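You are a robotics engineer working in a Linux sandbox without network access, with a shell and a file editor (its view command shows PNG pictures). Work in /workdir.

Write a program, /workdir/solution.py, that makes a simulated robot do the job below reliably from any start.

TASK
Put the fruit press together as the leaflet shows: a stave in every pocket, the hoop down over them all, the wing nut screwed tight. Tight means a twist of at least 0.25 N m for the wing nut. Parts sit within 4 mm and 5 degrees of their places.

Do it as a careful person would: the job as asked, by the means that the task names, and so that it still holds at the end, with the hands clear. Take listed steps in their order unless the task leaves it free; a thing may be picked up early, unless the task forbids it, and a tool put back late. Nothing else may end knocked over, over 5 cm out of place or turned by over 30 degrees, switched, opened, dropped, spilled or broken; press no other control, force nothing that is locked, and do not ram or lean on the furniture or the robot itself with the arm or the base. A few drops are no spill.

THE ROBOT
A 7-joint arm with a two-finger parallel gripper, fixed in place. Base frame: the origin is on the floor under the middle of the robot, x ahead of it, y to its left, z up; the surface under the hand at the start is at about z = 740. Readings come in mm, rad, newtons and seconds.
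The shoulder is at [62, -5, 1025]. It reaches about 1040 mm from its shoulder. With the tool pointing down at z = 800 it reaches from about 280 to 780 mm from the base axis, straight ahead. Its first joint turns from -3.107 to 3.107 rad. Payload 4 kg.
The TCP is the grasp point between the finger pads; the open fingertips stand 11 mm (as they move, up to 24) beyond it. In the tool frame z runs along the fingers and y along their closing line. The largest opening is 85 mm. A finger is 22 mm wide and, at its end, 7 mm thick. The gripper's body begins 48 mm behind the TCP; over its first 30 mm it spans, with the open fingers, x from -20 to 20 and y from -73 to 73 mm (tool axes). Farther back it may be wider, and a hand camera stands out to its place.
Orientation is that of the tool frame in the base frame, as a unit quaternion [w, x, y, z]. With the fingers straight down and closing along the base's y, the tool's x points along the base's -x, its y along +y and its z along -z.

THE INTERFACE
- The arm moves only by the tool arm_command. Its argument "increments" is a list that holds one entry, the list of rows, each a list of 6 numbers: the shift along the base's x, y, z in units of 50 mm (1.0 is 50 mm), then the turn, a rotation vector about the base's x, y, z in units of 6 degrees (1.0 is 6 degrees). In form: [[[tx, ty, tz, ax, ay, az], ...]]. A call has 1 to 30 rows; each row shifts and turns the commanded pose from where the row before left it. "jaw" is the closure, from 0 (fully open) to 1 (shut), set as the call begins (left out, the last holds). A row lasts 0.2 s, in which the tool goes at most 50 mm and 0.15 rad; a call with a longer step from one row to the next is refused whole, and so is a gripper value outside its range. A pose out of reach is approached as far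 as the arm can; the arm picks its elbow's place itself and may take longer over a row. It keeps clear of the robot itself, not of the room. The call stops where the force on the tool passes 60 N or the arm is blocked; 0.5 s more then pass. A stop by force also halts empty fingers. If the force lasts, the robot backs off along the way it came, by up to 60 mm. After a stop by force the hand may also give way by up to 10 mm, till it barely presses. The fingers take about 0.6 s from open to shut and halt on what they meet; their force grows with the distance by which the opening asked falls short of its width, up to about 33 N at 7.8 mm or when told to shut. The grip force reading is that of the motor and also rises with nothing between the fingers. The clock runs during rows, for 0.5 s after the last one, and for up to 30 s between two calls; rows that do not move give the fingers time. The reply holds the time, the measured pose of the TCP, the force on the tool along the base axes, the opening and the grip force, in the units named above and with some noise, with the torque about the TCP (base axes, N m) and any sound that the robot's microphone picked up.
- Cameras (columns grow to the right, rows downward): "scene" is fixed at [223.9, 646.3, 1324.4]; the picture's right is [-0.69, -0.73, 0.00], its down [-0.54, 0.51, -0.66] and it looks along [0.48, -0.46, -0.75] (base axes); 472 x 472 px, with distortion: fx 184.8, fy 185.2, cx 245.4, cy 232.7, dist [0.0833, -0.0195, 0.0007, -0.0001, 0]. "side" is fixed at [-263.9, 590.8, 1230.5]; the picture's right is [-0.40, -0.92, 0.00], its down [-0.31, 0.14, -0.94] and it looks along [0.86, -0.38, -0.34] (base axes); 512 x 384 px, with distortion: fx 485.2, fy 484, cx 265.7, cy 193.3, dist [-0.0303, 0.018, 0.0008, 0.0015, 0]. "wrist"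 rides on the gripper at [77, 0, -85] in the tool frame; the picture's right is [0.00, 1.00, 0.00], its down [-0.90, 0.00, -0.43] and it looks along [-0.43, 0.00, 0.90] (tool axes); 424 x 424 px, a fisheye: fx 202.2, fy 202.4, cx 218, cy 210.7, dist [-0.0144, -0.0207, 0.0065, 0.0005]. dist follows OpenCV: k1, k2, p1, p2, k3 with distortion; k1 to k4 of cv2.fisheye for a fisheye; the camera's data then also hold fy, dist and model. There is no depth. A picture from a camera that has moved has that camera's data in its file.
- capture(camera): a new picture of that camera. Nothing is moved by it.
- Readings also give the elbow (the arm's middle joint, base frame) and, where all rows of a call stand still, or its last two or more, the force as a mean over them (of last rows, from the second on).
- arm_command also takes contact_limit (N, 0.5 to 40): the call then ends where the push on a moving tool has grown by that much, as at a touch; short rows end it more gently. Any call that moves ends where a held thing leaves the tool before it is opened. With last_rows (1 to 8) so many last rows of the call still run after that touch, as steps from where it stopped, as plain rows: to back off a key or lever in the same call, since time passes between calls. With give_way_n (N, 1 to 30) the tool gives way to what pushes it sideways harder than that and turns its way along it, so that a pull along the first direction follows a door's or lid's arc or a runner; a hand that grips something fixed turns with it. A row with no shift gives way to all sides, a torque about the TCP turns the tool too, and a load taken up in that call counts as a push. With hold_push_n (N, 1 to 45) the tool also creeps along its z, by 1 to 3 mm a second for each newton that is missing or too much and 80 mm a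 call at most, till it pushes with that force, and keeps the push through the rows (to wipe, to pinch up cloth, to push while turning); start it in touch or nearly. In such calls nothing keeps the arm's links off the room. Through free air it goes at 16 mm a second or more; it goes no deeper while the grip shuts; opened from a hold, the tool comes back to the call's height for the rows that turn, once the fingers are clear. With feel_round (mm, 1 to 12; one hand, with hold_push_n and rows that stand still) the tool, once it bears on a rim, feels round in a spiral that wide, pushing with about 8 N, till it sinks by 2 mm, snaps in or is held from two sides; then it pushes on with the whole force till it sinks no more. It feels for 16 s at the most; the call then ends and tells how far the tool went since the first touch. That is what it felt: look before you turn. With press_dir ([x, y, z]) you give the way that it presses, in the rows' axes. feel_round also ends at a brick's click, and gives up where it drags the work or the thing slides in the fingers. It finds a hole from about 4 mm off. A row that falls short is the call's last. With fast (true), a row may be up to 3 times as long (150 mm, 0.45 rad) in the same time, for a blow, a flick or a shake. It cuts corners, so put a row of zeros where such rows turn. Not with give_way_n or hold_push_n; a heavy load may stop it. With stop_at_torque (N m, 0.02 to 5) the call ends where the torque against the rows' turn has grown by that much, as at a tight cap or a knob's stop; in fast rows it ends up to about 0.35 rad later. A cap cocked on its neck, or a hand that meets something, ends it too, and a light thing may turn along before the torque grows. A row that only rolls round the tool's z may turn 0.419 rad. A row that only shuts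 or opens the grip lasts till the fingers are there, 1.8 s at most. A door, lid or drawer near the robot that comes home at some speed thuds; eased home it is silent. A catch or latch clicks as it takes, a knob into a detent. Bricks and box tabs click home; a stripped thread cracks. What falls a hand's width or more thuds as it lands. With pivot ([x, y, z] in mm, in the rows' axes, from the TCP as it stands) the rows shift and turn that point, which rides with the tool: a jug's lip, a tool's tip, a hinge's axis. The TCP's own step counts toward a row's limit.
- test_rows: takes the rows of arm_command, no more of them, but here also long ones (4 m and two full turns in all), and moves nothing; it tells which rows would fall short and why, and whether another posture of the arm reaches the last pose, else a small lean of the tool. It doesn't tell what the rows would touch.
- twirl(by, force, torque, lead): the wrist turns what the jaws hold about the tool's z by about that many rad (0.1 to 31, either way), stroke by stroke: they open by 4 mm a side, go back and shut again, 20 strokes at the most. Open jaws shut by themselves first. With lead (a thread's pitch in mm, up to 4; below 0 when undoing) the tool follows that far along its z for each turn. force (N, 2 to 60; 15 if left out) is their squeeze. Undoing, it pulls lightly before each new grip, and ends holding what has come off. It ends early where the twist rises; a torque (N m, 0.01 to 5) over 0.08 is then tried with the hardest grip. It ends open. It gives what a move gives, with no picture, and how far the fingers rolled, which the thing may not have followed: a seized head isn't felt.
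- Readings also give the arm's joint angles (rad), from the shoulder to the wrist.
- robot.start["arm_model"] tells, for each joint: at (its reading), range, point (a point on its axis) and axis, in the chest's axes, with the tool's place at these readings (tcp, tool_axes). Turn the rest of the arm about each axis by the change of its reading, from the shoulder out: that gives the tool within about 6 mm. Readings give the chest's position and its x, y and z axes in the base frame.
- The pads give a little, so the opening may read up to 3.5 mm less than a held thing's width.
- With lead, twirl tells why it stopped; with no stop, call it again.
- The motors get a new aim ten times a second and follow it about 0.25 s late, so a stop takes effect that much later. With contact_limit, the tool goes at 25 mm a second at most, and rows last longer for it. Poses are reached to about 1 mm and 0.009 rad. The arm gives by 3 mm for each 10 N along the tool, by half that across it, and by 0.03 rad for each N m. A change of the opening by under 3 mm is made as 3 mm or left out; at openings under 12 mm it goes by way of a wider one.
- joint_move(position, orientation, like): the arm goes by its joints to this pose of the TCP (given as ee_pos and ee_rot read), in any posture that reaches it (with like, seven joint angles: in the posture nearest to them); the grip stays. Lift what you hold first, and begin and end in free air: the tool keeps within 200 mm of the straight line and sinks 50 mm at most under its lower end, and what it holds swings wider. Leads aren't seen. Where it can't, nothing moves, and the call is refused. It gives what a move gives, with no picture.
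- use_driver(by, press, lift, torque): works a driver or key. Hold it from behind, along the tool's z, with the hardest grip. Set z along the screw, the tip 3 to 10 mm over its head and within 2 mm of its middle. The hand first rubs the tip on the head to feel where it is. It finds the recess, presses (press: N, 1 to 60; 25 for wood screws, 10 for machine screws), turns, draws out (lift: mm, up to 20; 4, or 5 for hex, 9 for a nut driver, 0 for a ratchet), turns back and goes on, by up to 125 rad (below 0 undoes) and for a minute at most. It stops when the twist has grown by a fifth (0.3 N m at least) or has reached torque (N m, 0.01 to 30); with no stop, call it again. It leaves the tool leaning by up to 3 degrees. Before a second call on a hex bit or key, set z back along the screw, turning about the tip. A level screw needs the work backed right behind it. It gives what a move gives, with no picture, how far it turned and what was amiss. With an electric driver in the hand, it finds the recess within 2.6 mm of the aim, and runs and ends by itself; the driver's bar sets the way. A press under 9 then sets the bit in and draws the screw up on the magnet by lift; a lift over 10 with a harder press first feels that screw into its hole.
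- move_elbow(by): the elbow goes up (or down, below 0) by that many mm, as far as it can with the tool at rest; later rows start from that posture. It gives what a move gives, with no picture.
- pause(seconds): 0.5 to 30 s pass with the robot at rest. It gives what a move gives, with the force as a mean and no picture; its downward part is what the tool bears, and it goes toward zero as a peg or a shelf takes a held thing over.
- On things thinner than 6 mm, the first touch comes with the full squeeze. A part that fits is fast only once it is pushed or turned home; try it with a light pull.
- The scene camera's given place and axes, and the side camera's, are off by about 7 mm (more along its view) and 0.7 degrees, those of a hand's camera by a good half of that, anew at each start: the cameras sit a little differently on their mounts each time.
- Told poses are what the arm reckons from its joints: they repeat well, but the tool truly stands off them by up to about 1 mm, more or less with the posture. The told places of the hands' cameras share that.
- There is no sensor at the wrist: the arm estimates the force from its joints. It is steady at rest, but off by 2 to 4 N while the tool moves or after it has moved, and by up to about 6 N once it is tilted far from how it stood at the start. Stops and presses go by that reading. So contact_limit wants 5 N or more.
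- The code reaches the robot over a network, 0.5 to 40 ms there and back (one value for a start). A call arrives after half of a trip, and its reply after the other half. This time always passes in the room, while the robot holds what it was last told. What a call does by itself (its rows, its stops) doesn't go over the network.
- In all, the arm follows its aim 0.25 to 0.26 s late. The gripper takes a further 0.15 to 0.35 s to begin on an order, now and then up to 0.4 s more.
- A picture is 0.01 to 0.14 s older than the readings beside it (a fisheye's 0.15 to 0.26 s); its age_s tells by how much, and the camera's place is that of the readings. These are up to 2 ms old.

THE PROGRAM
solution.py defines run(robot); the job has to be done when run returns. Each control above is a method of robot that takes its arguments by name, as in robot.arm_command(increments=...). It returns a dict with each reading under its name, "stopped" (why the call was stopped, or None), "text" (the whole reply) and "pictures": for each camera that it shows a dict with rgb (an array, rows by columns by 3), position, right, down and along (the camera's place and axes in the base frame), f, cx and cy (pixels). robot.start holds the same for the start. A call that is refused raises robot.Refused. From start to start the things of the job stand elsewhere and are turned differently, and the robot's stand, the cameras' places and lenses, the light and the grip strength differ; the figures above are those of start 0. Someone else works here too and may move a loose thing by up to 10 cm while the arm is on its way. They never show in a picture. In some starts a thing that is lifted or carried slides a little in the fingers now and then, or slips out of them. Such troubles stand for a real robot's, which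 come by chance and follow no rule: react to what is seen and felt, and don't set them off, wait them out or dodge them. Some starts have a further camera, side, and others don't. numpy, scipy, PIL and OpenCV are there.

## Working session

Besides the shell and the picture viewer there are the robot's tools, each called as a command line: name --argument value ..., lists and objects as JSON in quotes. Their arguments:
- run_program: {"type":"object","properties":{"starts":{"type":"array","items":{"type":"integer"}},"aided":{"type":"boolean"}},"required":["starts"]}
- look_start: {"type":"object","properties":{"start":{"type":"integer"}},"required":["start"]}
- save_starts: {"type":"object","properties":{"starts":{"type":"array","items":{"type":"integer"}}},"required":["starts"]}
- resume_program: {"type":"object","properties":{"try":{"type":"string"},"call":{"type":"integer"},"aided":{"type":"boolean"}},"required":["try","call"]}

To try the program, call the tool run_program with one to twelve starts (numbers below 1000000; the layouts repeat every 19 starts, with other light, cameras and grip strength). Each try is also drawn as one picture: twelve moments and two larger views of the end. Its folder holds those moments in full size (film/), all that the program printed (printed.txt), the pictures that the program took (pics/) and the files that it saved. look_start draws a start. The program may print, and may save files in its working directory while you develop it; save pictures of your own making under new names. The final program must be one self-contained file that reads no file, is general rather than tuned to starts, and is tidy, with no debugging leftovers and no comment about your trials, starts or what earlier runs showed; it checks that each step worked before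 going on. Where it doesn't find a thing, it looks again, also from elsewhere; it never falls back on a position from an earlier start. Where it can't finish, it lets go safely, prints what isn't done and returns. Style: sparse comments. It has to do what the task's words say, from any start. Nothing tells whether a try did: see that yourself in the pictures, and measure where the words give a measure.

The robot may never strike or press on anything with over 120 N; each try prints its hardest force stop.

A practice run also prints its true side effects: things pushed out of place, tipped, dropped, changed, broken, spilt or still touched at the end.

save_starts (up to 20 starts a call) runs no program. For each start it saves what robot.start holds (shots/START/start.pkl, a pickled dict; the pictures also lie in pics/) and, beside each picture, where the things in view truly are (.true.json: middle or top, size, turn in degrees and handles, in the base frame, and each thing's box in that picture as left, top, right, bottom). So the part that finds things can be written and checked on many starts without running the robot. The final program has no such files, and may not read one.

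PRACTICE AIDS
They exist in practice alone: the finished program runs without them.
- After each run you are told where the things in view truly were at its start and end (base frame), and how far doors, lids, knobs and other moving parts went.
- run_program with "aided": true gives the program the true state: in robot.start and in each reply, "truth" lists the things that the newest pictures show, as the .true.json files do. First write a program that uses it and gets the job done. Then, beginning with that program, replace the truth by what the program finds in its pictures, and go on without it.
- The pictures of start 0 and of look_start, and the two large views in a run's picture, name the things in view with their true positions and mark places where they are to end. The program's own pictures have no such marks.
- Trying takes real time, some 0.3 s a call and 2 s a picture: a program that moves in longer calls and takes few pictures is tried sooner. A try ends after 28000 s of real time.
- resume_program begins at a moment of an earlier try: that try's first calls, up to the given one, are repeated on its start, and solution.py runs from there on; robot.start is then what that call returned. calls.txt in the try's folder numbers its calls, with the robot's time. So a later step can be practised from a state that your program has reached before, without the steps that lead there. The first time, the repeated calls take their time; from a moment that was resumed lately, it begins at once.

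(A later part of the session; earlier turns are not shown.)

```bash
cd /workdir && cat src/a_basics.py src/c_arm.py src/g_cell.py
```

```text
"""Assembles the fruit press: strainer, press plate, staves, hoop, spacer, washer, wing nut."""
import contextlib
import functools
import itertools
from dataclasses import dataclass

import cv2
import numpy as np
from numpy import cos, pi, radians, sin
from numpy.linalg import norm
from scipy import ndimage
from scipy.optimize import least_squares
from scipy.spatial.transform import Rotation

# Lengths in mm, angles in rad, all in the base frame unless named otherwise.
UP = np.array([0., 0., 1.])
ALL_ROUND = np.arange(0, 2 * pi, pi / 15)
TABLE = 740.
PLATFORM = TABLE + 52
ROD_TOP = TABLE + 186
POCKET_R, POCKET_HALF = 57.9, (5.75, 14.25)


class Trouble(Exception):
    """A step did not work out, and may be tried again."""


class Impasse(Exception):
    """The job cannot go on."""


def turn(vector):
    return Rotation.from_rotvec(vector).as_matrix()


def turn_vector(matrix):
    return Rotation.from_matrix(matrix).as_rotvec()


def rot_z(angle):
    return np.array([[cos(angle), -sin(angle), 0], [sin(angle), cos(angle), 0], [0, 0, 1.]])


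def rot_y(angle):
    return np.array([[cos(angle), 0, sin(angle)], [0, 1., 0], [-sin(angle), 0, cos(angle)]])


def unit(vector):
    return vector / (norm(vector, axis=-1, keepdims=True) + 1e-12)


def level(angle):
    return np.stack([cos(angle), sin(angle), 0 * np.asarray(angle, float)], -1)


def bearing(vector):
    return np.arctan2(vector[1], vector[0])


def wrap(angle, period=2 * pi):
    return (angle + period / 2) % period - period / 2


def at_height(point, z):
    return np.array([point[0], point[1], z], float)


@dataclass
class Pose:
    p: np.ndarray
    R: np.ndarray

    def __call__(self, points):
        return np.asarray(points, float) @ self.R.T + self.p

    def __mul__(self, other):
        return Pose(self(other.p), self.R @ other.R)

    def inverse(self):
        return Pose(-self.R.T @ self.p, self.R.T)

    def shifted(self, by):
        return Pose(self.p + by, self.R)

    def turned(self, vector, about):
        R = turn(vector)
        return Pose(about + R @ (self.p - about), R @ self.R)

    def nudged(self, step):
        """Moved in its own axes; the turn is scaled so that 1 is 1 mm at 100 mm."""
        return self * Pose(np.asarray(step[:3], float), turn(np.asarray(step[3:6]) / 100))

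    @property
    def yaw(self):
        return bearing(self.R[:, 0])

    @property
    def tilt(self):
        return np.arccos(np.clip(self.R[2, 2], -1, 1))


def upright(point, yaw=0.):
    return Pose(np.array(point, float), rot_z(yaw))


def spun(pose, yaw):
    return pose * upright([0, 0, 0], yaw)


def hand_axes(heading, lean=0.):
    """Fingers down, camera looking along the heading; a positive lean lowers the camera."""
    return rot_z(heading) @ rot_y(pi - lean)


class Arm:
    """Motion, with a simple shoulder-elbow-wrist model for choosing postures."""

    def __init__(self, robot):
        self.robot = robot
        model = robot.start["arm_model"]
        joints = np.array(model["point"])
        self.limits = np.array(model["range"])
        self.shoulder = np.array(robot.start["chest position"]) + [*joints[0][:2], joints[1][2]]
        self.upper = norm(joints[3] - joints[1])
        self.fore = norm(joints[5] - joints[3])
        self.hand = norm(model["tcp"] - joints[5])
        self.note(robot.start)
        self.aim = self.pose

    def note(self, reply):
        w, x, y, z = reply["ee_rot"]
        self.pose = Pose(np.array(reply["ee_pos"], float), Rotation.from_quat([x, y, z, w]).as_matrix())
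        self.joints = np.array(reply["joint angles"])
        self.width = reply["gripper_width"]
        self.twist = reply["moment"][2]
        self.stopped = reply["stopped"]

    def forward(self, q):
        R = rot_z(q[0]) @ rot_y(q[1])
        elbow = self.shoulder + self.upper * R[:, 2]
        R = R @ rot_z(-q[2]) @ rot_y(q[3])
        wrist = elbow + self.fore * R[:, 2]
        R = R @ rot_z(-q[4]) @ rot_y(q[5]) @ rot_z(pi - q[6])
        return Pose(wrist + self.hand * R[:, 2], R)

    def stretch(self, pose):
        """How far the wrist is from the end of its reach."""
        return self.upper + self.fore - norm(pose.p - self.hand * pose.R[:, 2] - self.shoulder)

    def posture(self, pose, swivel, flip):
        line = pose.p - self.hand * pose.R[:, 2] - self.shoulder
        span = norm(line)
        along = (self.upper ** 2 - self.fore ** 2 + span ** 2) / (2 * span)
        if abs(along) >= self.upper:
            return None
        line = line / span
        out = turn(swivel * line) @ unit(UP - line[2] * line)
        upper = along * line + np.sqrt(self.upper ** 2 - along ** 2) * out
        ahead = np.sign(upper[:2] @ line[:2])
        q = [bearing(ahead * upper), ahead * np.arccos(upper[2] / self.upper)]
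        R = rot_z(q[0]) @ rot_y(q[1])
        fore = R.T @ unit(span * line - upper)
        q += [-bearing(fore), np.arccos(fore[2])]
        W = (R @ rot_z(-q[2]) @ rot_y(q[3])).T @ pose.R
        q += [-bearing(flip * W[:, 2]), flip * np.arccos(np.clip(W[2, 2], -1, 1)),
              wrap(pi - np.arctan2(flip * W[2, 1], -flip * W[2, 0]))]
        return np.array(q)

    def like(self, pose):
        """The posture at a pose that is nearest to the present one."""
        qs = [self.posture(pose, swivel, np.sign(self.joints[5]) or 1) for swivel in np.linspace(-.9, .9, 13)]
        return min((q for q in qs if q is not None), key=lambda q: norm((q - self.joints)[[0, 2]]), default=None)

    def best_posture(self, poses):
        """(cost, joints at the first pose) for a posture that can pass through all the poses."""
        best = (np.inf, None)
        for swivel, flip in itertools.product((0, .3, -.3, .6, -.6), (1, -1)):
            floor = 1.5 * abs(swivel) + (flip < 0)
            if floor >= best[0]:
                continue
            qs = [self.posture(pose, swivel, flip) for pose in poses]
            if any(q is None for q in qs):
                continue
            qs = np.array(qs)
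            room = np.minimum(qs - self.limits[:, 0], self.limits[:, 1] - qs).min(0)
            bend = abs(qs[:, 5]).min()
            if room.min() < .07 or bend < .2 or abs(np.diff(qs, axis=0)).max(initial=0) > 1.5:
                continue
            tight = np.maximum(0, np.array([.3, .3, .3, .4, .6, .2, .6]) - room).sum()
            cost = floor + 4 * tight + 3 * max(0, .5 - bend) + abs(qs).max(0) @ [0, 0, .5, 0, .2, 0, 0]
            if cost < best[0]:
                best = (cost, qs[0])
        return best

    def within_reach(self, pose, about=None, spare=12.):
        """The pose, tipped toward the robot about a point by as little as the reach asks."""
        about = pose.p if about is None else about
        axis = unit(np.cross(about - self.shoulder, UP))
        for angle in np.arange(0, 1.3, .01):
            tipped = pose.turned(angle * axis, about)
            if self.stretch(tipped) >= spare and self.posture(tipped, 0, 1)[5] < self.limits[5, 1] - .12:
                return tipped
        return pose

    def command(self, rows, **options):
        """Runs rows of (shift, turn vector); False if the arm stopped early."""
        for first in range(0, len(rows), 30):
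            part = np.array(rows[first:first + 30], float)
            scaled = part / np.repeat([50, radians(6)], 3)
            self.note(self.robot.arm_command(increments=[scaled.tolist()], **options))
            passed = [self.aim]
            for row in np.repeat(part / 8, 8, axis=0):
                passed.append(Pose(passed[-1].p + row[:3], turn(row[3:]) @ passed[-1].R))
            self.aim = min(passed, key=self.lag) if self.stopped else passed[-1]
            astray = self.lag(self.aim) > 16
            if astray or "now the measured one" in (self.stopped or ""):
                self.aim = self.pose
            if self.stopped or astray:
                return False
        return True

    def lag(self, pose):
        return norm(pose.p - self.pose.p) + 60 * norm(turn_vector(pose.R @ self.pose.R.T))

    def follow(self, poses, step=30., spin=.1, rest=2, **options):
        rows, last = [], self.aim
        for pose in poses:
            shift, twist = pose.p - last.p, turn_vector(pose.R @ last.R.T)
            count = int(max(1, np.ceil(norm(shift) / step), np.ceil(norm(twist) / spin)))
            rows += [np.r_[shift, twist] / count] * count
            last = pose
        return self.command(rows + [np.zeros(6)] * rest, **options)

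    def go(self, pose, **options):
        return self.follow([pose], **options)

    def jaws(self, width):
        self.command([np.zeros(6)] * 2, jaw=float(np.clip(1 - width / 85, 0, 1)))

    def swing(self, pose, joints):
        """To a pose by the joints; False if the robot finds no way."""
        x, y, z, w = Rotation.from_matrix(pose.R).as_quat().tolist()
        try:
            self.note(self.robot.joint_move(position=pose.p.tolist(), orientation=[w, x, y, z],
                                            like=joints.tolist()))
        except self.robot.Refused:
            return False
        if self.stopped or self.lag(pose) > 16:
            self.aim = self.pose
            raise Trouble(f"the arm stopped: {self.stopped or 'it fell short'}")
        self.aim = pose
        return True


class Cell:
    """The arm among the things on the table: what stands where, and how to get past it."""

    def __init__(self, robot):
        self.robot, self.arm = robot, Arm(robot)
        self.mount = self.arm.pose.inverse() * View(robot.start["pictures"]["wrist"]).pose
        self.things, self.last_seen, self.load, self.just_found = {}, {}, None, False
        self.missed, self.count = set(), itertools.count()

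    def look(self):
        picture = self.robot.capture(camera="wrist")["pictures"]["wrist"]
        return View(picture, self.arm.pose, self.arm.width, self.mount)

    def others(self, *skip):
        return [body for name, body in self.things.items() if name not in skip]

    def clearance(self, tools, width, needed, load=None, skip=()):
        """The least room, up to 40 mm, of the hand and its load at some tool poses; it stops below `needed`."""
        local, wanted = hand_skin(round(width))
        if load:
            skin = load.skin()
            local, wanted = np.r_[local, skin], np.r_[wanted, np.zeros(len(skin))]
        least = 40.
        for tool in sorted(tools, key=lambda tool: tool.p[2]):
            points = tool(local)
            low, high = points.min(0) - 45, points.max(0) + 45
            least = min(least, (points[:, 2] - wanted).min() - TABLE + 8)
            for body in self.others(*skip):
                if least >= needed and (low < body.bounds[1]).all() and (high > body.bounds[0]).all():
                    near = ((points > body.bounds[0] - 45) & (points < body.bounds[1] + 45)).all(1)
                    least = (body.distance(points[near]) - wanted[near]).min(initial=least)
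            if least < needed:
                break
        return least

    def choose(self, options, width, skip=(), room=1., wish=9.):
        """(cost, poses) for the best of (penalty, tool poses) by posture and clearance."""
        ranked = []
        for penalty, poses in options:
            cost, joints = self.arm.best_posture(poses)
            spare = min(self.arm.stretch(pose) for pose in poses)
            if joints is not None and spare > 4:
                ranked.append((penalty + cost + .08 * abs(joints - self.arm.joints).max() + 6 / spare, poses))
        best = (np.inf, None)
        for cost, poses in sorted(ranked, key=lambda entry: entry[0]):
            if cost >= best[0]:
                break
            clear = self.clearance(between(poses), width, room, skip=skip)
            cost += .2 * max(0, wish - clear)
            if clear >= room and cost < best[0]:
                best = (cost, poses)
        return best

    def raised(self, pose, height):
        if height < pose.p[2] + 1:
            return pose
        pose = pose.shifted((height - pose.p[2]) * UP)
        return self.arm.within_reach(pose, pose(self.load.pose.p) if self.load else None)

    def move(self, poses, **options):
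        """A move through free air; any stop is trouble."""
        if not self.arm.follow(poses, **options):
            raise Trouble(f"the arm stopped: {self.arm.stopped or 'it fell short'}")

    def travel(self, poses):
        """Over everything to the first pose, in a posture from which the others can be reached."""
        arm, goal = self.arm, poses[0]
        for height in range(800, 1280, 40):
            start, entry = self.raised(arm.aim, height), self.raised(goal, height)
            begin, end = arm.like(start), arm.best_posture([entry, *poses])[1]
            if begin is None or end is None:
                continue
            steps = np.linspace(0, 1, 4 + int(14 * abs(end - begin).max()))[:, None]
            path = [arm.forward(q) for q in begin + steps * (end - begin)]
            if self.clearance(path, arm.width, 18, self.load) < 18:
                continue
            if start is not arm.aim:
                self.move([start], rest=0)
            if not arm.swing(entry, end):
                self.move(path[1:], rest=0)
            return self.move([goal], **{"contact_limit": 14} if goal.p[2] < min(entry.p[2] - 1, 960) else {})
        raise Trouble("no free way")

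    def peer(self, spot, distance=420., side=0., slant=0., heading=None):
        """A picture of a spot from above, or at a slant from one side."""
        tilt = turn(slant * level(side + pi / 2))
        for far in distance + np.arange(0, 200, 40):
            options = []
            for angle in ALL_ROUND[::2]:
                R = tilt @ hand_axes(angle)
                pose = self.arm.within_reach(Pose(spot - far * R[:, 2] - R @ self.mount.p, R), spot, 20)
                options.append((0 if heading is None else 3 * abs(wrap(angle - heading)), [pose]))
            poses = self.choose(options, self.arm.width, room=24)[1]
            if poses:
                self.travel(poses)
                return self.look()
        raise Trouble("no place to look from")

    def locate_base(self):
        """Finds the base from the first pictures, else from over the table; returns the pictures taken of it."""
        views, shoulder = [View(picture) for picture in self.robot.start["pictures"].values()], self.arm.shoulder
        for angle in (0, .7, -.7, None):
            near = spot_base(views)
            back = bearing(shoulder - near)
            with contextlib.suppress(Trouble):
                views = [self.peer(near, 400, back, .35, back), self.peer(near, 400, heading=back + pi / 2)]
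                self.things["base"], self.mount = calibrate(views, self.mount, near)
                return views
            if angle is not None:
                views = [self.peer(at_height(shoulder + 570 * level(angle), TABLE), 480)]
        raise Impasse("the base is not to be found")

    def survey(self):
        """Finds the base, the leaflet and the parts, and measures how the hand camera sits."""
        told = self.mount
        views = self.locate_base()
        base = self.things["base"].pose
        back = bearing(self.arm.shoulder - base.p)
        views += [self.peer(base([50, y, TABLE - PLATFORM]), 440, heading=back) for y in (-280, 330)]
        self.things["leaflet"] = spot_leaflet(views, self.things["base"])
        views += [self.peer(base.p, far, base.yaw + side, slant, back + heading) for far, side, slant, heading in
                  ((240, 0, .1, 0), (290, 1.3, .45, pi / 2), (240, 0, .5, pi), (290, -1.3, .45, -pi / 2))]
        for view in views:
            view.pose = view.tool * told
        self.things["base"], self.mount = calibrate(views, told, base.p)
        for name in ("holder", *PARTS):
            self.note(name, views, base.p, 580)

    def staves(self):
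        return [name for name in self.things if kind(name) == "stave"]

    def note(self, name, views, centre, half, tumbled=False):
        """Enters a part if the pictures show it; returns it or None."""
        body, share = pick_out(name, views, self.others(), centre, half)
        if name == "holder":
            return body and self.note_holder(body, views)
        if tumbled:
            other, better = pick_out_tumbled(name, views, self.others(), centre)
            body = other if better > share + .08 else body
        if name == "stave" and not body:
            pockets = [self.things["base"].pose * pose for key, pose in POCKETS.items() if key not in self.things]
            found = (socketed_stave(pose, views, self.others()) for pose in pockets if norm(pose.p - centre) < 200)
            body = next(filter(None, found), None)
        if body:
            self.things[f"stave astray {next(self.count)}" if name == "stave" else name] = body
            say('  noted', name, body.middle, round(float(np.degrees(body.pose.tilt))), self.truly(name, body))
        return body

    def note_holder(self, rough, views):
        """Enters the holder and its staves; a slot in which the fingers found nothing wants better proof."""
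        holder = self.things["holder"] = snap("holder", rough, views, self.others(), 4.5)[0]
        say('  noted holder', holder.middle, holder.middle - rough.middle)
        self.things.update({slot: Body(SHAPES["stave"], holder.pose * pose) for slot, pose in SLOTS.items()})
        for slot in SLOTS:
            stave = socketed_stave(self.things.pop(slot).pose, views, self.others(), .08 * (slot in self.missed))
            if stave:
                self.things[slot] = stave
        return holder

    def forget(self, name):
        """Gives up what is known of a part; with one stave, of all the loose ones and of their holder."""
        self.things.pop(name, None)
        if kind(name) == "stave" and "holder" in self.things:
            self.last_seen["holder"] = self.things.pop("holder").pose.p
            for stave in set(self.staves()) - set(POCKETS):
                del self.things[stave]

    def look_round(self, spot, distance, sides=(1.2, -1.2)):
        """Pictures of a spot from above and from some sides."""
        outward = bearing(spot - self.things["base"].pose.p + unit(self.arm.shoulder - spot))
        return [self.peer(spot, distance)] + [self.peer(spot, distance, outward + side, .5) for side in sides]

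    def recheck(self, views, spot):
        """Follows up the parts on the table near a spot, which may have been moved as well."""
        for name in PARTS:
            body = self.things.get(name)
            near = body and body.bounds[0][2] < TABLE + 4 and norm(body.middle - spot) < 280
            if near and snap(name, body, views, self.others(name), 3)[1] < SURE - .1:
                del self.things[name]
                self.things[name] = self.note(name, views, body.middle, 150) or body

    def find(self, name, anywhere=True):
        """Looks for a part where it was last, there again from other sides, then all over the table."""
        base, views = self.things["base"].pose, []
        near = at_height(self.last_seen.get(name, base.p), TABLE)
        looks = [(near, (1.2, -1.2)), (near, (0, 2.4, -2.4))]
        if anywhere:
            spots = [base([40, y, TABLE - PLATFORM]) for y in (0, -330, 360)]
            looks += [(spot, (1.2, -1.2)) for spot in sorted(spots, key=lambda spot: norm(spot - near))]
        for spot, sides in looks:
            views = views[-4:] + self.look_round(spot, 340, sides)
            self.recheck(views, spot)
            self.just_found = bool(self.note(name, views, spot, 300, tumbled=True))
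            if self.just_found:
                return True
        if anywhere:
            raise Impasse(f"the {name} is not to be found")
        return False


def between(poses, gap=12.):
    """The poses, with others in even steps between them."""
    steps = poses[:1]
    for a, b in zip(poses, poses[1:]):
        twist = turn_vector(b.R @ a.R.T)
        for share in np.linspace(0, 1, 2 + int((norm(b.p - a.p) + 150 * norm(twist)) / gap))[1:]:
            steps.append(Pose(a.p + share * (b.p - a.p), turn(share * twist) @ a.R))
    return steps


def pinch(point, heading, lean, width, inset=2.):
    """Tool pose whose fingertips, at an opening, reach down to a point with their lowest corner."""
    R = hand_axes(heading, lean)
    corner = R @ [11 * np.clip(lean / .25, -1, 1), 0, fingertip(width)]
    lowest = fingertip(width) * cos(lean) + 11 * abs(sin(lean))
    return Pose(point - at_height(corner, -lowest) - inset * np.clip(lean / .25, -1, 1) * level(heading), R)
```

```bash
cd /workdir && cat src/h_job.py
```

```text
@dataclass
class Grip:
    """A way to hold a part: the opening, the spots that the fingertips reach down to, the leans in degrees.

    These are given in `axes` of the part. The fingers come `slack` wider, and let go `drop` over the seat."""
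    width: float
    spots: list
    leans: tuple
    inset: float = 2.
    heading: float = 0.
    slack: float = 12.
    drop: float = 0.
    axes: tuple = (0, 0, 0)

    def tools(self, lean):
        """Tool poses in the part's frame."""
        frame = Pose(np.zeros(3), turn(radians(self.axes)))
        return [frame * pinch(np.array(spot, float), self.heading, radians(lean), self.width, self.inset)
                for spot in self.spots]


@dataclass
class Seat:
    """Where a part's foot is to end, and how far above that it enters; `name` is what it is called there."""
    name: str
    pose: Pose
    depth: float


ANY_LEAN = (0, -15, -30, 20, -42, 35, 45)
GRIPS = {
    "strainer": [Grip(24, [(0, 0, 4.5)], (39, 44))],
    "press plate": [Grip(47.6, [(0, 0, 17)], (33, 39, 45))],
    "stave": [Grip(10, [(0, 0, 89)], (0, -12, -22, 12, -33, 45, -45), 9, pi / 2),
              Grip(27, [(0, 0, 93)], (-18, -28, 18), 4, slack=6, drop=12),
              Grip(27, [(0, 0, 79.5)], (-45, 45), 12, slack=8, drop=12)],
    "hoop": [Grip(18.2, [(0, 60.6, 2.5), (0, -60.6, 2.5)], (-20, -30, -40, -50, 0, 25, -60), 4)],
    "spacer": [Grip(41.6, [(0, 0, 30)], ANY_LEAN, 5)],
    "washer": [Grip(31.4, [(0, 0, 1.5)], ANY_LEAN)],
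    "wing nut": [Grip(30, [(0, 0, 4)], ANY_LEAN, 5), Grip(12, [(-31, 0, 13), (31, 0, 13)], ANY_LEAN, 6)],
}
# Grips that only serve to bring a part out of a tight spot or an awkward attitude.
ON_FACE, ON_EDGE, ON_HEAD = (0, 90, 0), 120 / np.sqrt(3) * np.array([-1, 1, 1]), (0, 180, 0)
SPARE_GRIPS = {
    "strainer": [Grip(24, [(x, 0, 4.5) for x in (0, -4, 4)], ANY_LEAN, slack=8)],
    "press plate": [Grip(47.6, [(x, 0, 18) for x in (0, -5, 5)], ANY_LEAN, 4, slack=8)],
    "stave": [Grip(27, [(x, 0, -3.5) for x in (-52, -30, -10)], (0, -25, 25), slack=8, axes=ON_FACE),
              Grip(10, [(x, 0, -2) for x in (-52, -30, -10)], (0, -25, 25), slack=8, axes=ON_EDGE)],
    "spacer": [Grip(41.6, [(x, 0, 40) for x in (0, -5, 5)], ANY_LEAN, 5, slack=8),
               Grip(41.6, [(x, 0, -7) for x in (-28, -40)], (0, -20, 20), slack=8, axes=ON_FACE)],
    "washer": [Grip(31.4, [(x, 0, 2.5) for x in (0, -5, 5)], ANY_LEAN, slack=8)],
    "wing nut": [Grip(30, [(0, 0, -21)], (45, -45, -58, 0, -22, 22), 5, axes=ON_HEAD),
                 Grip(12, [(x, 0, -22) for x in (-31, 31)], (0, -25, 25), 6, axes=ON_HEAD),
                 Grip(30, [(4.5, 0, -5)], (0,), slack=8, axes=ON_EDGE)],
}
# The attitudes in which a part may be left on the table, the best first: it stays so, or tips onto its foot or head.
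ATTITUDES = {
    "stave": [(0, 90, 0), (0, -90, 0), (90, 0, 0), (-90, 0, 0)],
    "spacer": [(0, tilt, 0) for tilt in (0, 28, -28)],
    "wing nut": [(0, tilt, 0) for tilt in (0, 55, -55, 68, -68, 180)] + [(140, 0, 0), (-140, 0, 0)],
}
HOPS = [r * level(a) for r, n in ((0, 1), (2.2, 6), (4.4, 10)) for a in np.arange(n) * 2 * pi / n]
THREAD, PITCH = 10., 1.5


def likenesses(name, pose):
    """The poses in which a part looks and serves the same."""
    poses, lengths = [pose], {"stave": 105, "hoop": 17, "spacer": 56, "washer": 10}
    if pose.tilt > .6 and kind(name) in lengths:
        poses.append(pose * Pose(lengths[kind(name)] * UP, rot_y(pi)))
    yaws = (0, pi) if kind(name) in ("stave", "wing nut") else ALL_ROUND
    return [spun(pose, yaw) for pose in poses for yaw in yaws]


class Hand(Cell):
    """Takes parts and sets them down. `subject` names the part in work, `hover` is the way back out."""
    grip = tool = subject = hover = None

    def plan_setting(self, name, seat, grip, tool):
        """The best way down to a seat: (cost, tool poses).

        A stave may lean as far as its pocket lets it. A long part is laid so that the hand can lean along it."""
        foot, socket = seat.pose.p, kind(name) == "stave" and seat.depth > 0
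        across = unit(np.cross(foot - self.arm.shoulder, UP))
        middle = foot if seat.depth else Body(SHAPES[kind(name)], seat.pose).middle
        options = []
        for yaw, tilt in itertools.product(*(((0, pi), (0, .045)) if socket else (ALL_ROUND, (0,)))):
            pose = seat.pose.turned(yaw * UP, middle).turned(tilt * across, foot)
            penalty, heights = 20 * tilt, (seat.depth + 14 + grip.drop * (not socket), grip.drop)
            if not seat.depth and pose.tilt > 1.5:
                length = bearing(pose.R[:, 0 if name == "wing nut" else 2])
                regrips = [pinch(middle, length + back, -.95, 30) for back in (0, pi)]
                penalty = min(4, *(self.arm.best_posture([regrip])[0] for regrip in regrips))
            options.append((penalty, [(pose * tool).shifted(z * UP) for z in heights]))
        room, wish = (-4, 0) if seat.depth else (1, 9)
        return self.choose(options, grip.width + 6, [name], room, wish)

    def way_out(self, name):
        """The shifts that free a part: a stave along itself, else upward, but first out from under the tray."""
        body, base = self.things[name], self.things["base"]
        axis = body.pose.R[:, 2] * np.sign(body.pose.R[2, 2])
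        if kind(name) == "stave" and axis[2] > .95:
            return [2 * axis, 2 * axis, 50 * axis]
        skin, outward = body.skin(5), bearing(body.middle - base.pose.p)
        for room, far, side in itertools.product((12, 3), range(0, 70, 5), (0, .5, -.5, 1, -1, 1.4, -1.4)):
            shift = far * level(outward + side)
            free = skin[:, 2].min() > TABLE + 4 or min(base.distance(skin + shift + z * UP).min()
                                                       for z in range(2, 60, 8)) >= room
            if free and all(other.distance(skin + share * shift).min() > min(3, other.distance(skin).min() - .5)
                            for other in self.others(name, "base") for share in (.5, 1)):
                break
        else:
            shift = 10 * level(outward)
        return [2 * UP, 2 * UP + shift, 50 * UP + shift]

    def plan_taking(self, name, grips, seat):
        """(grip, tool in the part's frame, tool poses from the hover to the lift) for the best grip, or None."""
        pose, way, best = self.things[name].pose, [0 * UP, *self.way_out(name)], (np.inf, None)
        standing = abs(pose.R[2, 2]) > .99
        choices = [(grip, lean) for grip in grips for lean in grip.leans]
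        for rank, (grip, lean) in enumerate(choices):
            for tool in grip.tools(lean) if .3 * rank < best[0] else []:
                options = []
                for end in (same * tool for same in likenesses(name, pose)):
                    askew, penalty = abs(end.R[2, 1]), .3 * rank + 3 * abs(end.R[2, 1])
                    if standing and askew < .15 and end.R[2, 2] < -.4:
                        options.append((penalty, [end.shifted(by) for by in (50 * UP, *way)]))
                    if askew < .6 and (-.95 if standing else -2) < end.R[2, 2] < -.4:
                        options.append((penalty + .5, [end.shifted(by) for by in (-55 * end.R[:, 2], *way)]))
                cost, poses = self.choose(options, grip.width + grip.slack, skip=[name])
                if cost < best[0]:
                    cost += self.plan_setting(name, seat, grip, tool)[0]
                if cost < best[0]:
                    best = (cost, (grip, tool, poses))
        return best[1]

    def take(self, name, grip, tool, poses):
        arm, body = self.arm, self.things[name]
        self.subject, self.grip, self.tool = name, grip, tool
        trusted, self.just_found = self.just_found, False
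        arm.jaws(grip.width + grip.slack)
        self.travel(poses)
        seen, share = snap(name, body, [self.look()], self.others(name), 3 if name in SLOTS else 4.5)
        say(name, 'seen', seen.pose.p - body.pose.p, round(share, 2), 'grip', grip.width, np.degrees(np.arccos(-tool.R[2, 2])).round(), self.truly(name, seen))
        if share < SURE - .05 and not trusted:
            raise Trouble(f"the {kind(name)} is not where it was")
        seen = seen if share > .4 else body
        self.hover, end, *out = [seen.pose * body.pose.inverse() * pose for pose in poses]
        self.move([self.hover], rest=0)
        if not arm.go(end, step=5, rest=2, contact_limit=9):
            raise Trouble("the fingers met something")
        off = arm.pose.inverse() * end
        arm.jaws(0)
        if abs(arm.width - grip.width) > 3:
            self.missed.add(name)
            arm.jaws(grip.width + grip.slack)
            raise Trouble(f"the {kind(name)} is not in the fingers")
        # The pads centre the part between them; the hand's other errors stay in the grip.
        off = Pose(off.p * [1, 0, 1], turn(turn_vector(off.R) * [0, 1, 0]))
        self.load, self.hover = self.things.pop(name).at(off * tool.inverse()), out[-1]
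        if not (arm.follow(out[:2], step=8, rest=0) and arm.follow(out[2:], rest=0)):
            if arm.pose.p[2] < end.p[2] + 25:
                self.let_go()
            raise Trouble(f"the {kind(name)} did not come up")
        self.hover = None
        self.spy('lifted')

    def check_load(self):
        """Measures whether the load has slid in the fingers; its distance from the camera shows least well."""
        tool, view, known = self.arm.pose, self.look(), self.others("base")
        held = self.load.at(tool * self.load.pose)
        sight, shifts = unit(held.middle - view.pose.p), lattice(tool.R.T[[0, 2]], (10, 10), 1)
        score = scan(held, [view], shifts, known) - .002 * norm(shifts, axis=1) - .008 * abs(shifts @ sight)
        guess = held.at(held.pose.shifted(shifts[score.argmax()]))
        fits = [fit(guess, [view], (2, .5, 2, 0, tilt, 0), (2.5, 1.5), known, tool) for tilt in (0, 3)]
        seen, share = fits[int(fits[1][1] > fits[0][1] + .1)]
        off = seen.pose.p - held.pose.p
        doubt = np.clip(off @ sight, -1, 3.5) * sight
        say(self.subject, 'in hand', tool.R.T @ (off - doubt), round(float(np.degrees(seen.pose.tilt)), 1), round(share, 2), self.truly(self.subject, held), self.arm.width)
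        if share > SURE and (norm(off - doubt) > 1.8 or seen.pose.tilt > .05):
            self.load = seen.at(tool.inverse() * seen.pose.shifted(-doubt))

    def foot(self):
        return self.arm.pose(self.load.pose.p)

    def lower(self, seat, height, step, limit):
        """Down until the foot is at a height over the seat, or meets something; returns the height reached."""
        way = seat.pose.p[2] + height - self.foot()[2]
        if way < -1:
            self.arm.go(self.arm.aim.shifted(way * UP), step=step, rest=0, contact_limit=limit)
        if self.arm.width < self.grip.width - 3 or "left the tool" in (self.arm.stopped or ""):
            raise Trouble(f"the {kind(seat.name)} slipped out")
        return self.foot()[2] - seat.pose.p[2]

    def enter(self, seat):
        """Carries the load over a seat and feels for the way in."""
        arm, stave = self.arm, kind(seat.name) == "stave"
        poses = self.plan_setting(seat.name, seat, self.grip, self.tool)[1]
        if poses is None:
            raise Trouble(f"no way to set the {kind(seat.name)} down")
        self.travel(poses)
        self.hover, over = poses[0], poses[0] * self.tool.inverse()
        if not seat.depth:
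            return
        if not stave:
            self.check_load()
        self.move([over * self.load.pose.inverse()])
        aim = arm.aim.shifted(at_height(over.p - self.foot(), 0))
        edgewise = unit(at_height(aim.R[:, 0] + aim.R[:, 2] * aim.R[2, 0], 0))
        slides = [far * edgewise for far in (2.8, -2.8, 5.6, -5.6, 8.4, -8.4)] if stave else []
        height = aim.p[2]
        for hop in HOPS[:1] + slides + HOPS[1:]:
            self.hover = aim.shifted(hop)
            self.move([Pose(at_height(point, height), aim.R) for point in (arm.aim.p, self.hover.p)], rest=1)
            if self.lower(seat, seat.depth - 7, 1.2, 6) < seat.depth - 5:
                return
            say(seat.name, 'hop', hop, 'at', self.foot() - seat.pose.p)
            height = max(arm.aim.p[2] + 4, aim.p[2] - 11)
        raise Trouble(f"the {kind(seat.name)} does not go in")

    def settle(self, seat):
        """Down to the seat; a part that has slid in the fingers gets there early."""
        drop = self.grip.drop
        for _ in range(3):
            self.lower(seat, 9 + drop, 5, 10)
            left = self.lower(seat, drop or -8, 1.5, 7) - drop
            say(seat.name, 'seated', self.foot() - seat.pose.p)
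            if left < 8:
                return
        if left > 20:
            raise Trouble(f"the {kind(seat.name)} does not go home")

    def centre_hoop(self, seat):
        """The staves sway, so the hoop is brought to the middle by sight; one picture is trusted only in part."""
        seen, share = snap("hoop", self.load.at(seat.pose), [self.look()], self.others("base"), 6)
        off = .7 * (seat.pose.p - seen.pose.p)
        say('hoop centre', off, round(share, 2), self.truly('hoop', seen))
        if share > SURE and norm(off) > 1:
            self.move([self.arm.aim.shifted(1.5 * UP), self.arm.aim.shifted(1.5 * UP + off)], step=1, rest=0)
            self.lower(seat, -8, 1.5, 7)
            self.hover = self.hover.shifted(off)

    def let_go(self):
        self.load = None
        self.arm.jaws(self.arm.width + min(8, self.grip.slack))
        self.withdraw()

    def withdraw(self):
        """Out of the work by the way that led in."""
        aim, hover, self.hover = self.arm.aim, self.hover, None
        if hover:
            back = Pose(hover.p, aim.R) if hover.p[2] > aim.p[2] else aim
            self.move([back, self.raised(back, back.p[2] + 30)], step=20)

    def put(self, seat):
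        self.enter(seat)
        self.settle(seat)
        if seat.name == "hoop" and seat.depth:
            self.centre_hoop(seat)
        self.subject = seat.name
        self.things[seat.name] = self.load.at(upright(seat.pose.p, (self.arm.pose * self.load.pose).yaw))
        self.let_go()

    def spare_seats(self, name):
        """Places for a part to wait in, the best first: empty slots for a stave, then free spots of the table."""
        base, part = self.things["base"].pose, kind(name)
        spots = np.array([base([r * cos(a), r * sin(a), TABLE - PLATFORM]) for r in (190, 240, 290, 340)
                          for a in radians(np.arange(-110, 111, 10)) if r * cos(a) < 185])
        room = np.min([body.distance(spots + 25 * UP) for body in self.others(name)], 0)
        room -= np.ptp(Body(SHAPES[part], base).bounds, axis=0).max() / 2
        worth = np.minimum(room, 90) - .2 * abs(norm(spots - self.arm.shoulder, axis=1) - 570)
        spots = [spots[k] for k in np.argsort(-worth)[:3] if room[k] > 15]
        slots = [Seat(slot, self.things["holder"].pose * pose, 22) for slot, pose in SLOTS.items()
                 if part == "stave" and slot not in self.things]
        slots.sort(key=lambda seat: -min(body.distance(seat.pose.p + 70 * UP) for body in self.others(name)))
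        label = f"stave set aside {next(self.count)}" if part == "stave" else part
        return slots[:3] + [Seat(label, resting(part, turn(radians(attitude)), spot).pose, 0)
                            for attitude in ATTITUDES.get(part, [(0, 0, 0)]) for spot in spots]

    def shift_aside(self, name):
        """Moves a part that cannot be mounted from where it is; False if there is no way."""
        for seat in self.spare_seats(name):
            plan = self.plan_taking(name, GRIPS[kind(name)] + SPARE_GRIPS.get(kind(name), []), seat)
            if plan:
                say(name, 'aside to', seat.name, seat.pose.p, round(float(np.degrees(seat.pose.tilt))))
                self.take(name, *plan)
                self.put(seat)
                return True
        return False

    def plan_pushing(self, name):
        """Tool poses in which the shut fingers come down behind a part and push it into the open, or None."""
        body, base, fingers = self.things[name], self.things["base"].pose, hand_skin(0)[0]
        skin, options = body.skin(4), []

        def room(shift):
            return min(other.distance(skin + shift).min() for other in self.others(name))

        def worth(shift):
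            x, y, _ = base.inverse()(body.middle + shift)
            return (min(room(shift), 45) + .5 * min(np.hypot(x, y), 190) - max(0, x - 180) - max(0, abs(y) - 330)
                    - .15 * abs(norm(body.middle + shift - self.arm.shoulder) - 600))

        for way, far in itertools.product(level(ALL_ROUND), (70, 35)):
            goal, gain = body.middle + far * way, worth(far * way) - worth(0)
            if gain < -3 or min(room(share * far * way) for share in (.15, .4, .7, 1)) < min(room(0), 3) - .5:
                continue
            tail = (skin[abs((skin - goal) @ np.cross(UP, way)) < 12] @ way).min() - goal @ way
            for heading, lean in itertools.product(ALL_ROUND[::2], (0, -.35, -.7)):
                start = pinch(at_height(goal + (tail - 17) * way, TABLE + 3), heading, lean, 0, 0)
                if body.distance(start(fingers)).min() > 2 and self.clearance([start], 0, 1) >= 1:
                    down = [start.shifted(70 * UP), start]
                    options.append((abs(lean) + abs(cos(heading - bearing(way))) - .1 * gain,
                                    down + [pose.shifted((far + 10) * way) for pose in down[::-1]]))
        return self.choose(options, 0, [name])[1]

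    def push_out(self, name):
        """Frees a part that lies where the fingers cannot get round it; False if there is no way."""
        poses = self.things[name].bounds[0][2] < TABLE + 4 and self.plan_pushing(name)
        if poses:
            say(name, 'push', poses[1].p, poses[2].p)
            self.arm.jaws(0)
            self.travel(poses)
            self.subject, self.hover = name, poses[0]
            if self.arm.go(poses[1], step=5, contact_limit=9):
                self.arm.go(poses[2], step=5, contact_limit=12)
                self.hover = self.arm.aim.shifted(70 * UP)
        return bool(poses)

    def free_hand(self):
        """After a setback: out of the work, and whatever is still held is set down."""
        if self.load:
            self.arm.jaws(0)
            if abs(self.arm.width - self.grip.width) > 3:
                self.load = None
                self.arm.jaws(self.grip.width + self.grip.slack)
        self.withdraw()
        if self.load:
            for seat in self.spare_seats(self.subject):
                if self.plan_setting(seat.name, seat, self.grip, self.tool)[1]:
                    return self.put(seat)
            self.abandon()

    def abandon(self):
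        """Lowers the load where it is until it rests, and lets go."""
        self.hover = self.arm.aim
        self.arm.go(Pose(at_height(self.hover.p, TABLE), self.hover.R), step=5, contact_limit=8)
        self.let_go()


class Job(Hand):
    """The leaflet's steps, each tried until the camera shows it done."""

    def __init__(self, robot):
        super().__init__(robot)
        self.seats, self.to_do = {}, ["strainer", "press plate", "staves", "hoop", "spacer", "washer", "wing nut"]

    def plan(self):
        base = self.things["base"].pose
        pockets = [Seat(name, base * pose, 22) for name, pose in POCKETS.items()]
        pockets.sort(key=lambda seat: -norm(seat.pose.p - self.arm.shoulder))
        heights = {"strainer": 0, "press plate": 16, "spacer": 50, "washer": 106, "wing nut": 116 + THREAD}
        on_rod = [Seat(name, base.shifted(z * UP), ROD_TOP - PLATFORM - z) for name, z in heights.items()]
        steps = [*on_rod[:2], *pockets, Seat("hoop", base.shifted(69 * UP), 14), *on_rod[2:]]
        self.seats = {seat.name: seat for seat in steps}
        self.to_do = [*self.seats, "tightening"]

    def persist(self, label, step, *arguments):
        """Repeats a step until it reports success; a part that it leaves in doubt has to be found afresh."""
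        for _ in range(12):
            try:
                self.free_hand()
                if self.subject:
                    self.forget(self.subject)
                    self.last_seen[kind(self.subject)], self.subject = self.arm.pose.p, None
                if step(*arguments):
                    self.subject = None
                    return
            except Trouble as trouble:
                print(f"{label}: {trouble}")
                say('TROUBLE', label, trouble); self.spy('trouble')
        raise Impasse(f"too many setbacks at the {label}")

    def offset(self, seat, views):
        """How far a part is from its seat by the pictures; endless if it does not show there."""
        body, known = Body(SHAPES[kind(seat.name)], seat.pose), self.others(seat.name)
        if seat.name == "wing nut":
            body = body.at(max((spun(seat.pose, yaw) for yaw in HALF_ROUND),
                               key=lambda pose: scan(body.at(pose), views, np.zeros((1, 3)), known)[0]))
        stave = kind(seat.name) == "stave"
        seen, share = fit(body, views, (.3, .3, 1, 1, 1, 0) if stave else (1, 1, 1, .5, .5, 0), blockers=known)
        say('   sits', seat.name, len(views), seen.pose.p - seat.pose.p, np.degrees(seen.pose.tilt).round(1), round(share, 2), self.truly(seat.name, seen))
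        slant = 25 * max(0, seen.pose.tilt - .04 * stave)
        needed = SURE + .07 if seat.name == "washer" else SURE  # rod and spacer mimic some of the washer's edges
        return norm(seen.pose.p - seat.pose.p) + slant if share > needed else np.inf

    def sits(self, seat, glance=True):
        """Whether a part is in its seat: by a glance, else by a closer look."""
        if glance and self.offset(seat, [self.look()]) < 2.5:
            return True
        spot = seat.pose.p + 50 * UP * (kind(seat.name) == "stave")
        return self.offset(seat, self.look_round(spot, 230)) < 3.3

    def loose_staves(self):
        """Strays first, then the far ones; those that were set aside wait till the holder is empty."""
        return sorted(set(self.staves()) - set(POCKETS), key=lambda name: (
            "aside" in name, name in SLOTS, -norm(self.things[name].pose.p - self.arm.shoulder)))

    def sources(self, part):
        """The names of the loose parts of a kind; what is not known is looked for."""
        if part != "stave":
            if part not in self.things:
                self.find(part)
            return [part]
        if not self.loose_staves():
            self.forget("stave")
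        if "holder" not in self.things:
            self.find("holder")
            while len(self.staves()) < 10 and self.find("stave", anywhere=not self.loose_staves()):
                pass
        return self.loose_staves()

    def has_dropped_in(self, seat):
        """Whether a part that was lost near its seat has ended in it."""
        part = kind(seat.name)
        lost = part in self.last_seen and ("holder" if part == "stave" else part) not in self.things
        if lost and norm((self.last_seen[part] - seat.pose.p)[:2]) < 120 and self.sits(seat, glance=False):
            self.things[seat.name] = Body(SHAPES[part], seat.pose)
            del self.last_seen[part]
            return True
        return False

    def install(self, seat):
        if self.has_dropped_in(seat):
            return True
        for name in self.sources(kind(seat.name)):
            plan = self.plan_taking(name, GRIPS[kind(name)], seat)
            if plan:
                self.take(name, *plan)
                self.put(seat)
                if not self.sits(seat):
                    raise Trouble(f"the {kind(name)} is not in its place")
                return True
            if self.shift_aside(name) or self.push_out(name):
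                return False
        raise Impasse(f"no way to take the {kind(seat.name)}")

    def keep_in_reach(self, name):
        """Moves a part aside if the staves and the hoop would put it out of reach."""
        self.sources(name)
        now, earlier = self.things, itertools.takewhile(lambda seat: seat.name != name, self.seats.values())
        self.things = {key: body for key, body in now.items() if key not in SLOTS}
        self.things.update({seat.name: Body(SHAPES[kind(seat.name)], seat.pose) for seat in earlier})
        plan = self.plan_taking(name, GRIPS[name], self.seats[name])
        self.things = now
        return bool(plan) or not self.shift_aside(name)

    def sight_nut(self):
        """Enters the nut on the rod as the pictures show it; returns its height over the washer."""
        home = self.seats["wing nut"].pose.shifted(-THREAD * UP)
        views, known = self.look_round(home.p, 230), self.others("wing nut")
        nut, poses = self.things["wing nut"], [spun(home, yaw) for yaw in HALF_ROUND]
        heights = np.arange(13.)[:, None] * UP
        which, where = peak(np.array([scan(nut.at(pose), views, heights, known) for pose in poses]))
        nut, share = fit(nut.at(poses[which].shifted(heights[where])), views, (.5, .5, 1, 0, 0, 6), (2.5, 1.5), known)
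        say('nut sighted', nut.pose.p - home.p, round(share, 2), self.truly('wing nut', nut))
        if share < SURE - .07:
            raise Trouble("the wing nut does not show on the rod")
        self.things["wing nut"] = nut
        return nut.pose.p[2] - home.p[2]

    def twist(self, angle, step):
        """Turns the nut with a light push; True if it began to bind."""
        arm, rod = self.arm, self.things["base"].pose.p
        poses = [arm.aim.turned(-part * UP, rod) for part in spread(0, angle, step)[1:]]
        return not arm.follow(poses, spin=.14, rest=0, hold_push_n=4, stop_at_torque=.5)

    def nip(self, idle):
        """Turns on in small steps, the fingers against the wings; True once the twist is ample."""
        for _ in range(45):
            self.arm.command([np.r_[0, 0, 0, 0, 0, -.009]] + [np.zeros(6)] * 3)
            say('   nip', np.degrees(self.arm.pose.yaw).round(1), self.arm.twist, idle, self.arm.width)
            if self.arm.twist - idle > .75:
                return True
        return False

    def screw(self, left):
        """Half turns until the nut is tight; between them the hand goes back over the wings."""
        arm, home = self.arm, self.seats["wing nut"].pose.p - THREAD * UP
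        end = bearing(home - arm.shoulder) + pi / 2

        def tool(heading, height):
            return pinch(home + (height + 5) * UP, heading, 0, 30)

        def alike(heading):
            return end + .3 + (heading - end - .3) % pi

        heading = alike(self.things["wing nut"].pose.yaw - .4)
        arm.jaws(44)
        self.travel([tool(heading, left + 30), *(tool(angle, 0) for angle in np.linspace(heading, end - .4, 5))])
        for _ in range(24):
            self.hover = arm.aim
            if not arm.go(tool(heading, left), step=8, rest=1, contact_limit=9):
                raise Trouble("the fingers met the wings")
            idle = arm.twist
            arm.jaws(0)
            if abs(arm.width - 30) > 2.5:
                raise Trouble("the wing nut is not in the fingers")
            if self.twist(heading - end, .13 if left > 2.5 else .04) and self.nip(idle):
                return
            now = heading - (heading + .1 - bearing(-arm.aim.R[:, 0])) % (2 * pi) + .1
            heading, left = alike(now), max(left - PITCH * (heading - now) / (2 * pi), 0)
            say('   stroke', round(left, 1), arm.pose.p, arm.joints[6], idle, arm.twist, arm.width)
            arm.jaws(44)
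            self.move([tool(angle, left + 30) for angle in np.linspace(now, heading, 4)], spin=.14)
            arm.aim = Pose(at_height(arm.aim.p, arm.pose.p[2]), arm.aim.R)
        raise Trouble("the wing nut does not bind")

    def tighten(self):
        """Screws the nut down; the twist that it bore is what the hand loses as it opens."""
        arm = self.arm
        try:
            self.screw(self.sight_nut())
            twist = arm.twist
        finally:
            arm.jaws(44)
        twist -= arm.twist
        say('twist', twist, arm.twist)
        self.withdraw()
        return twist > .5 and self.sight_nut() < 2.5

    def assemble(self):
        self.survey()
        self.plan()
        for name, seat in self.seats.items():
            self.persist(name, self.install, seat)
            self.to_do.remove(name)
            for later in ("hoop", "spacer", "washer", "wing nut") if name == "press plate" else ():
                self.persist(later, self.keep_in_reach, later)
        self.persist("wing nut", self.tighten)
        self.to_do.clear()

    def retire(self):
        """Sets down what is held and takes the hand up, clear of everything."""
        for step in (self.free_hand, self.abandon):
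            with contextlib.suppress(Trouble):
                if self.load or self.hover:
                    step()
        self.arm.go(self.raised(self.arm.aim, ROD_TOP + 150))


def run(robot):
    job = Job(robot)
    try:
        job.assemble()
        print("The press is put together and the wing nut is tight.")
        say('DONE')
    except Exception as reason:  # whatever went wrong, the hand still has to let go
        print(f"Stopped: {reason}. Not done: {', '.join(job.to_do)}.")
        say('FAILED', reason, __import__('traceback').format_exc() if not isinstance(reason, (Impasse, Trouble)) else '')
    job.retire()
```

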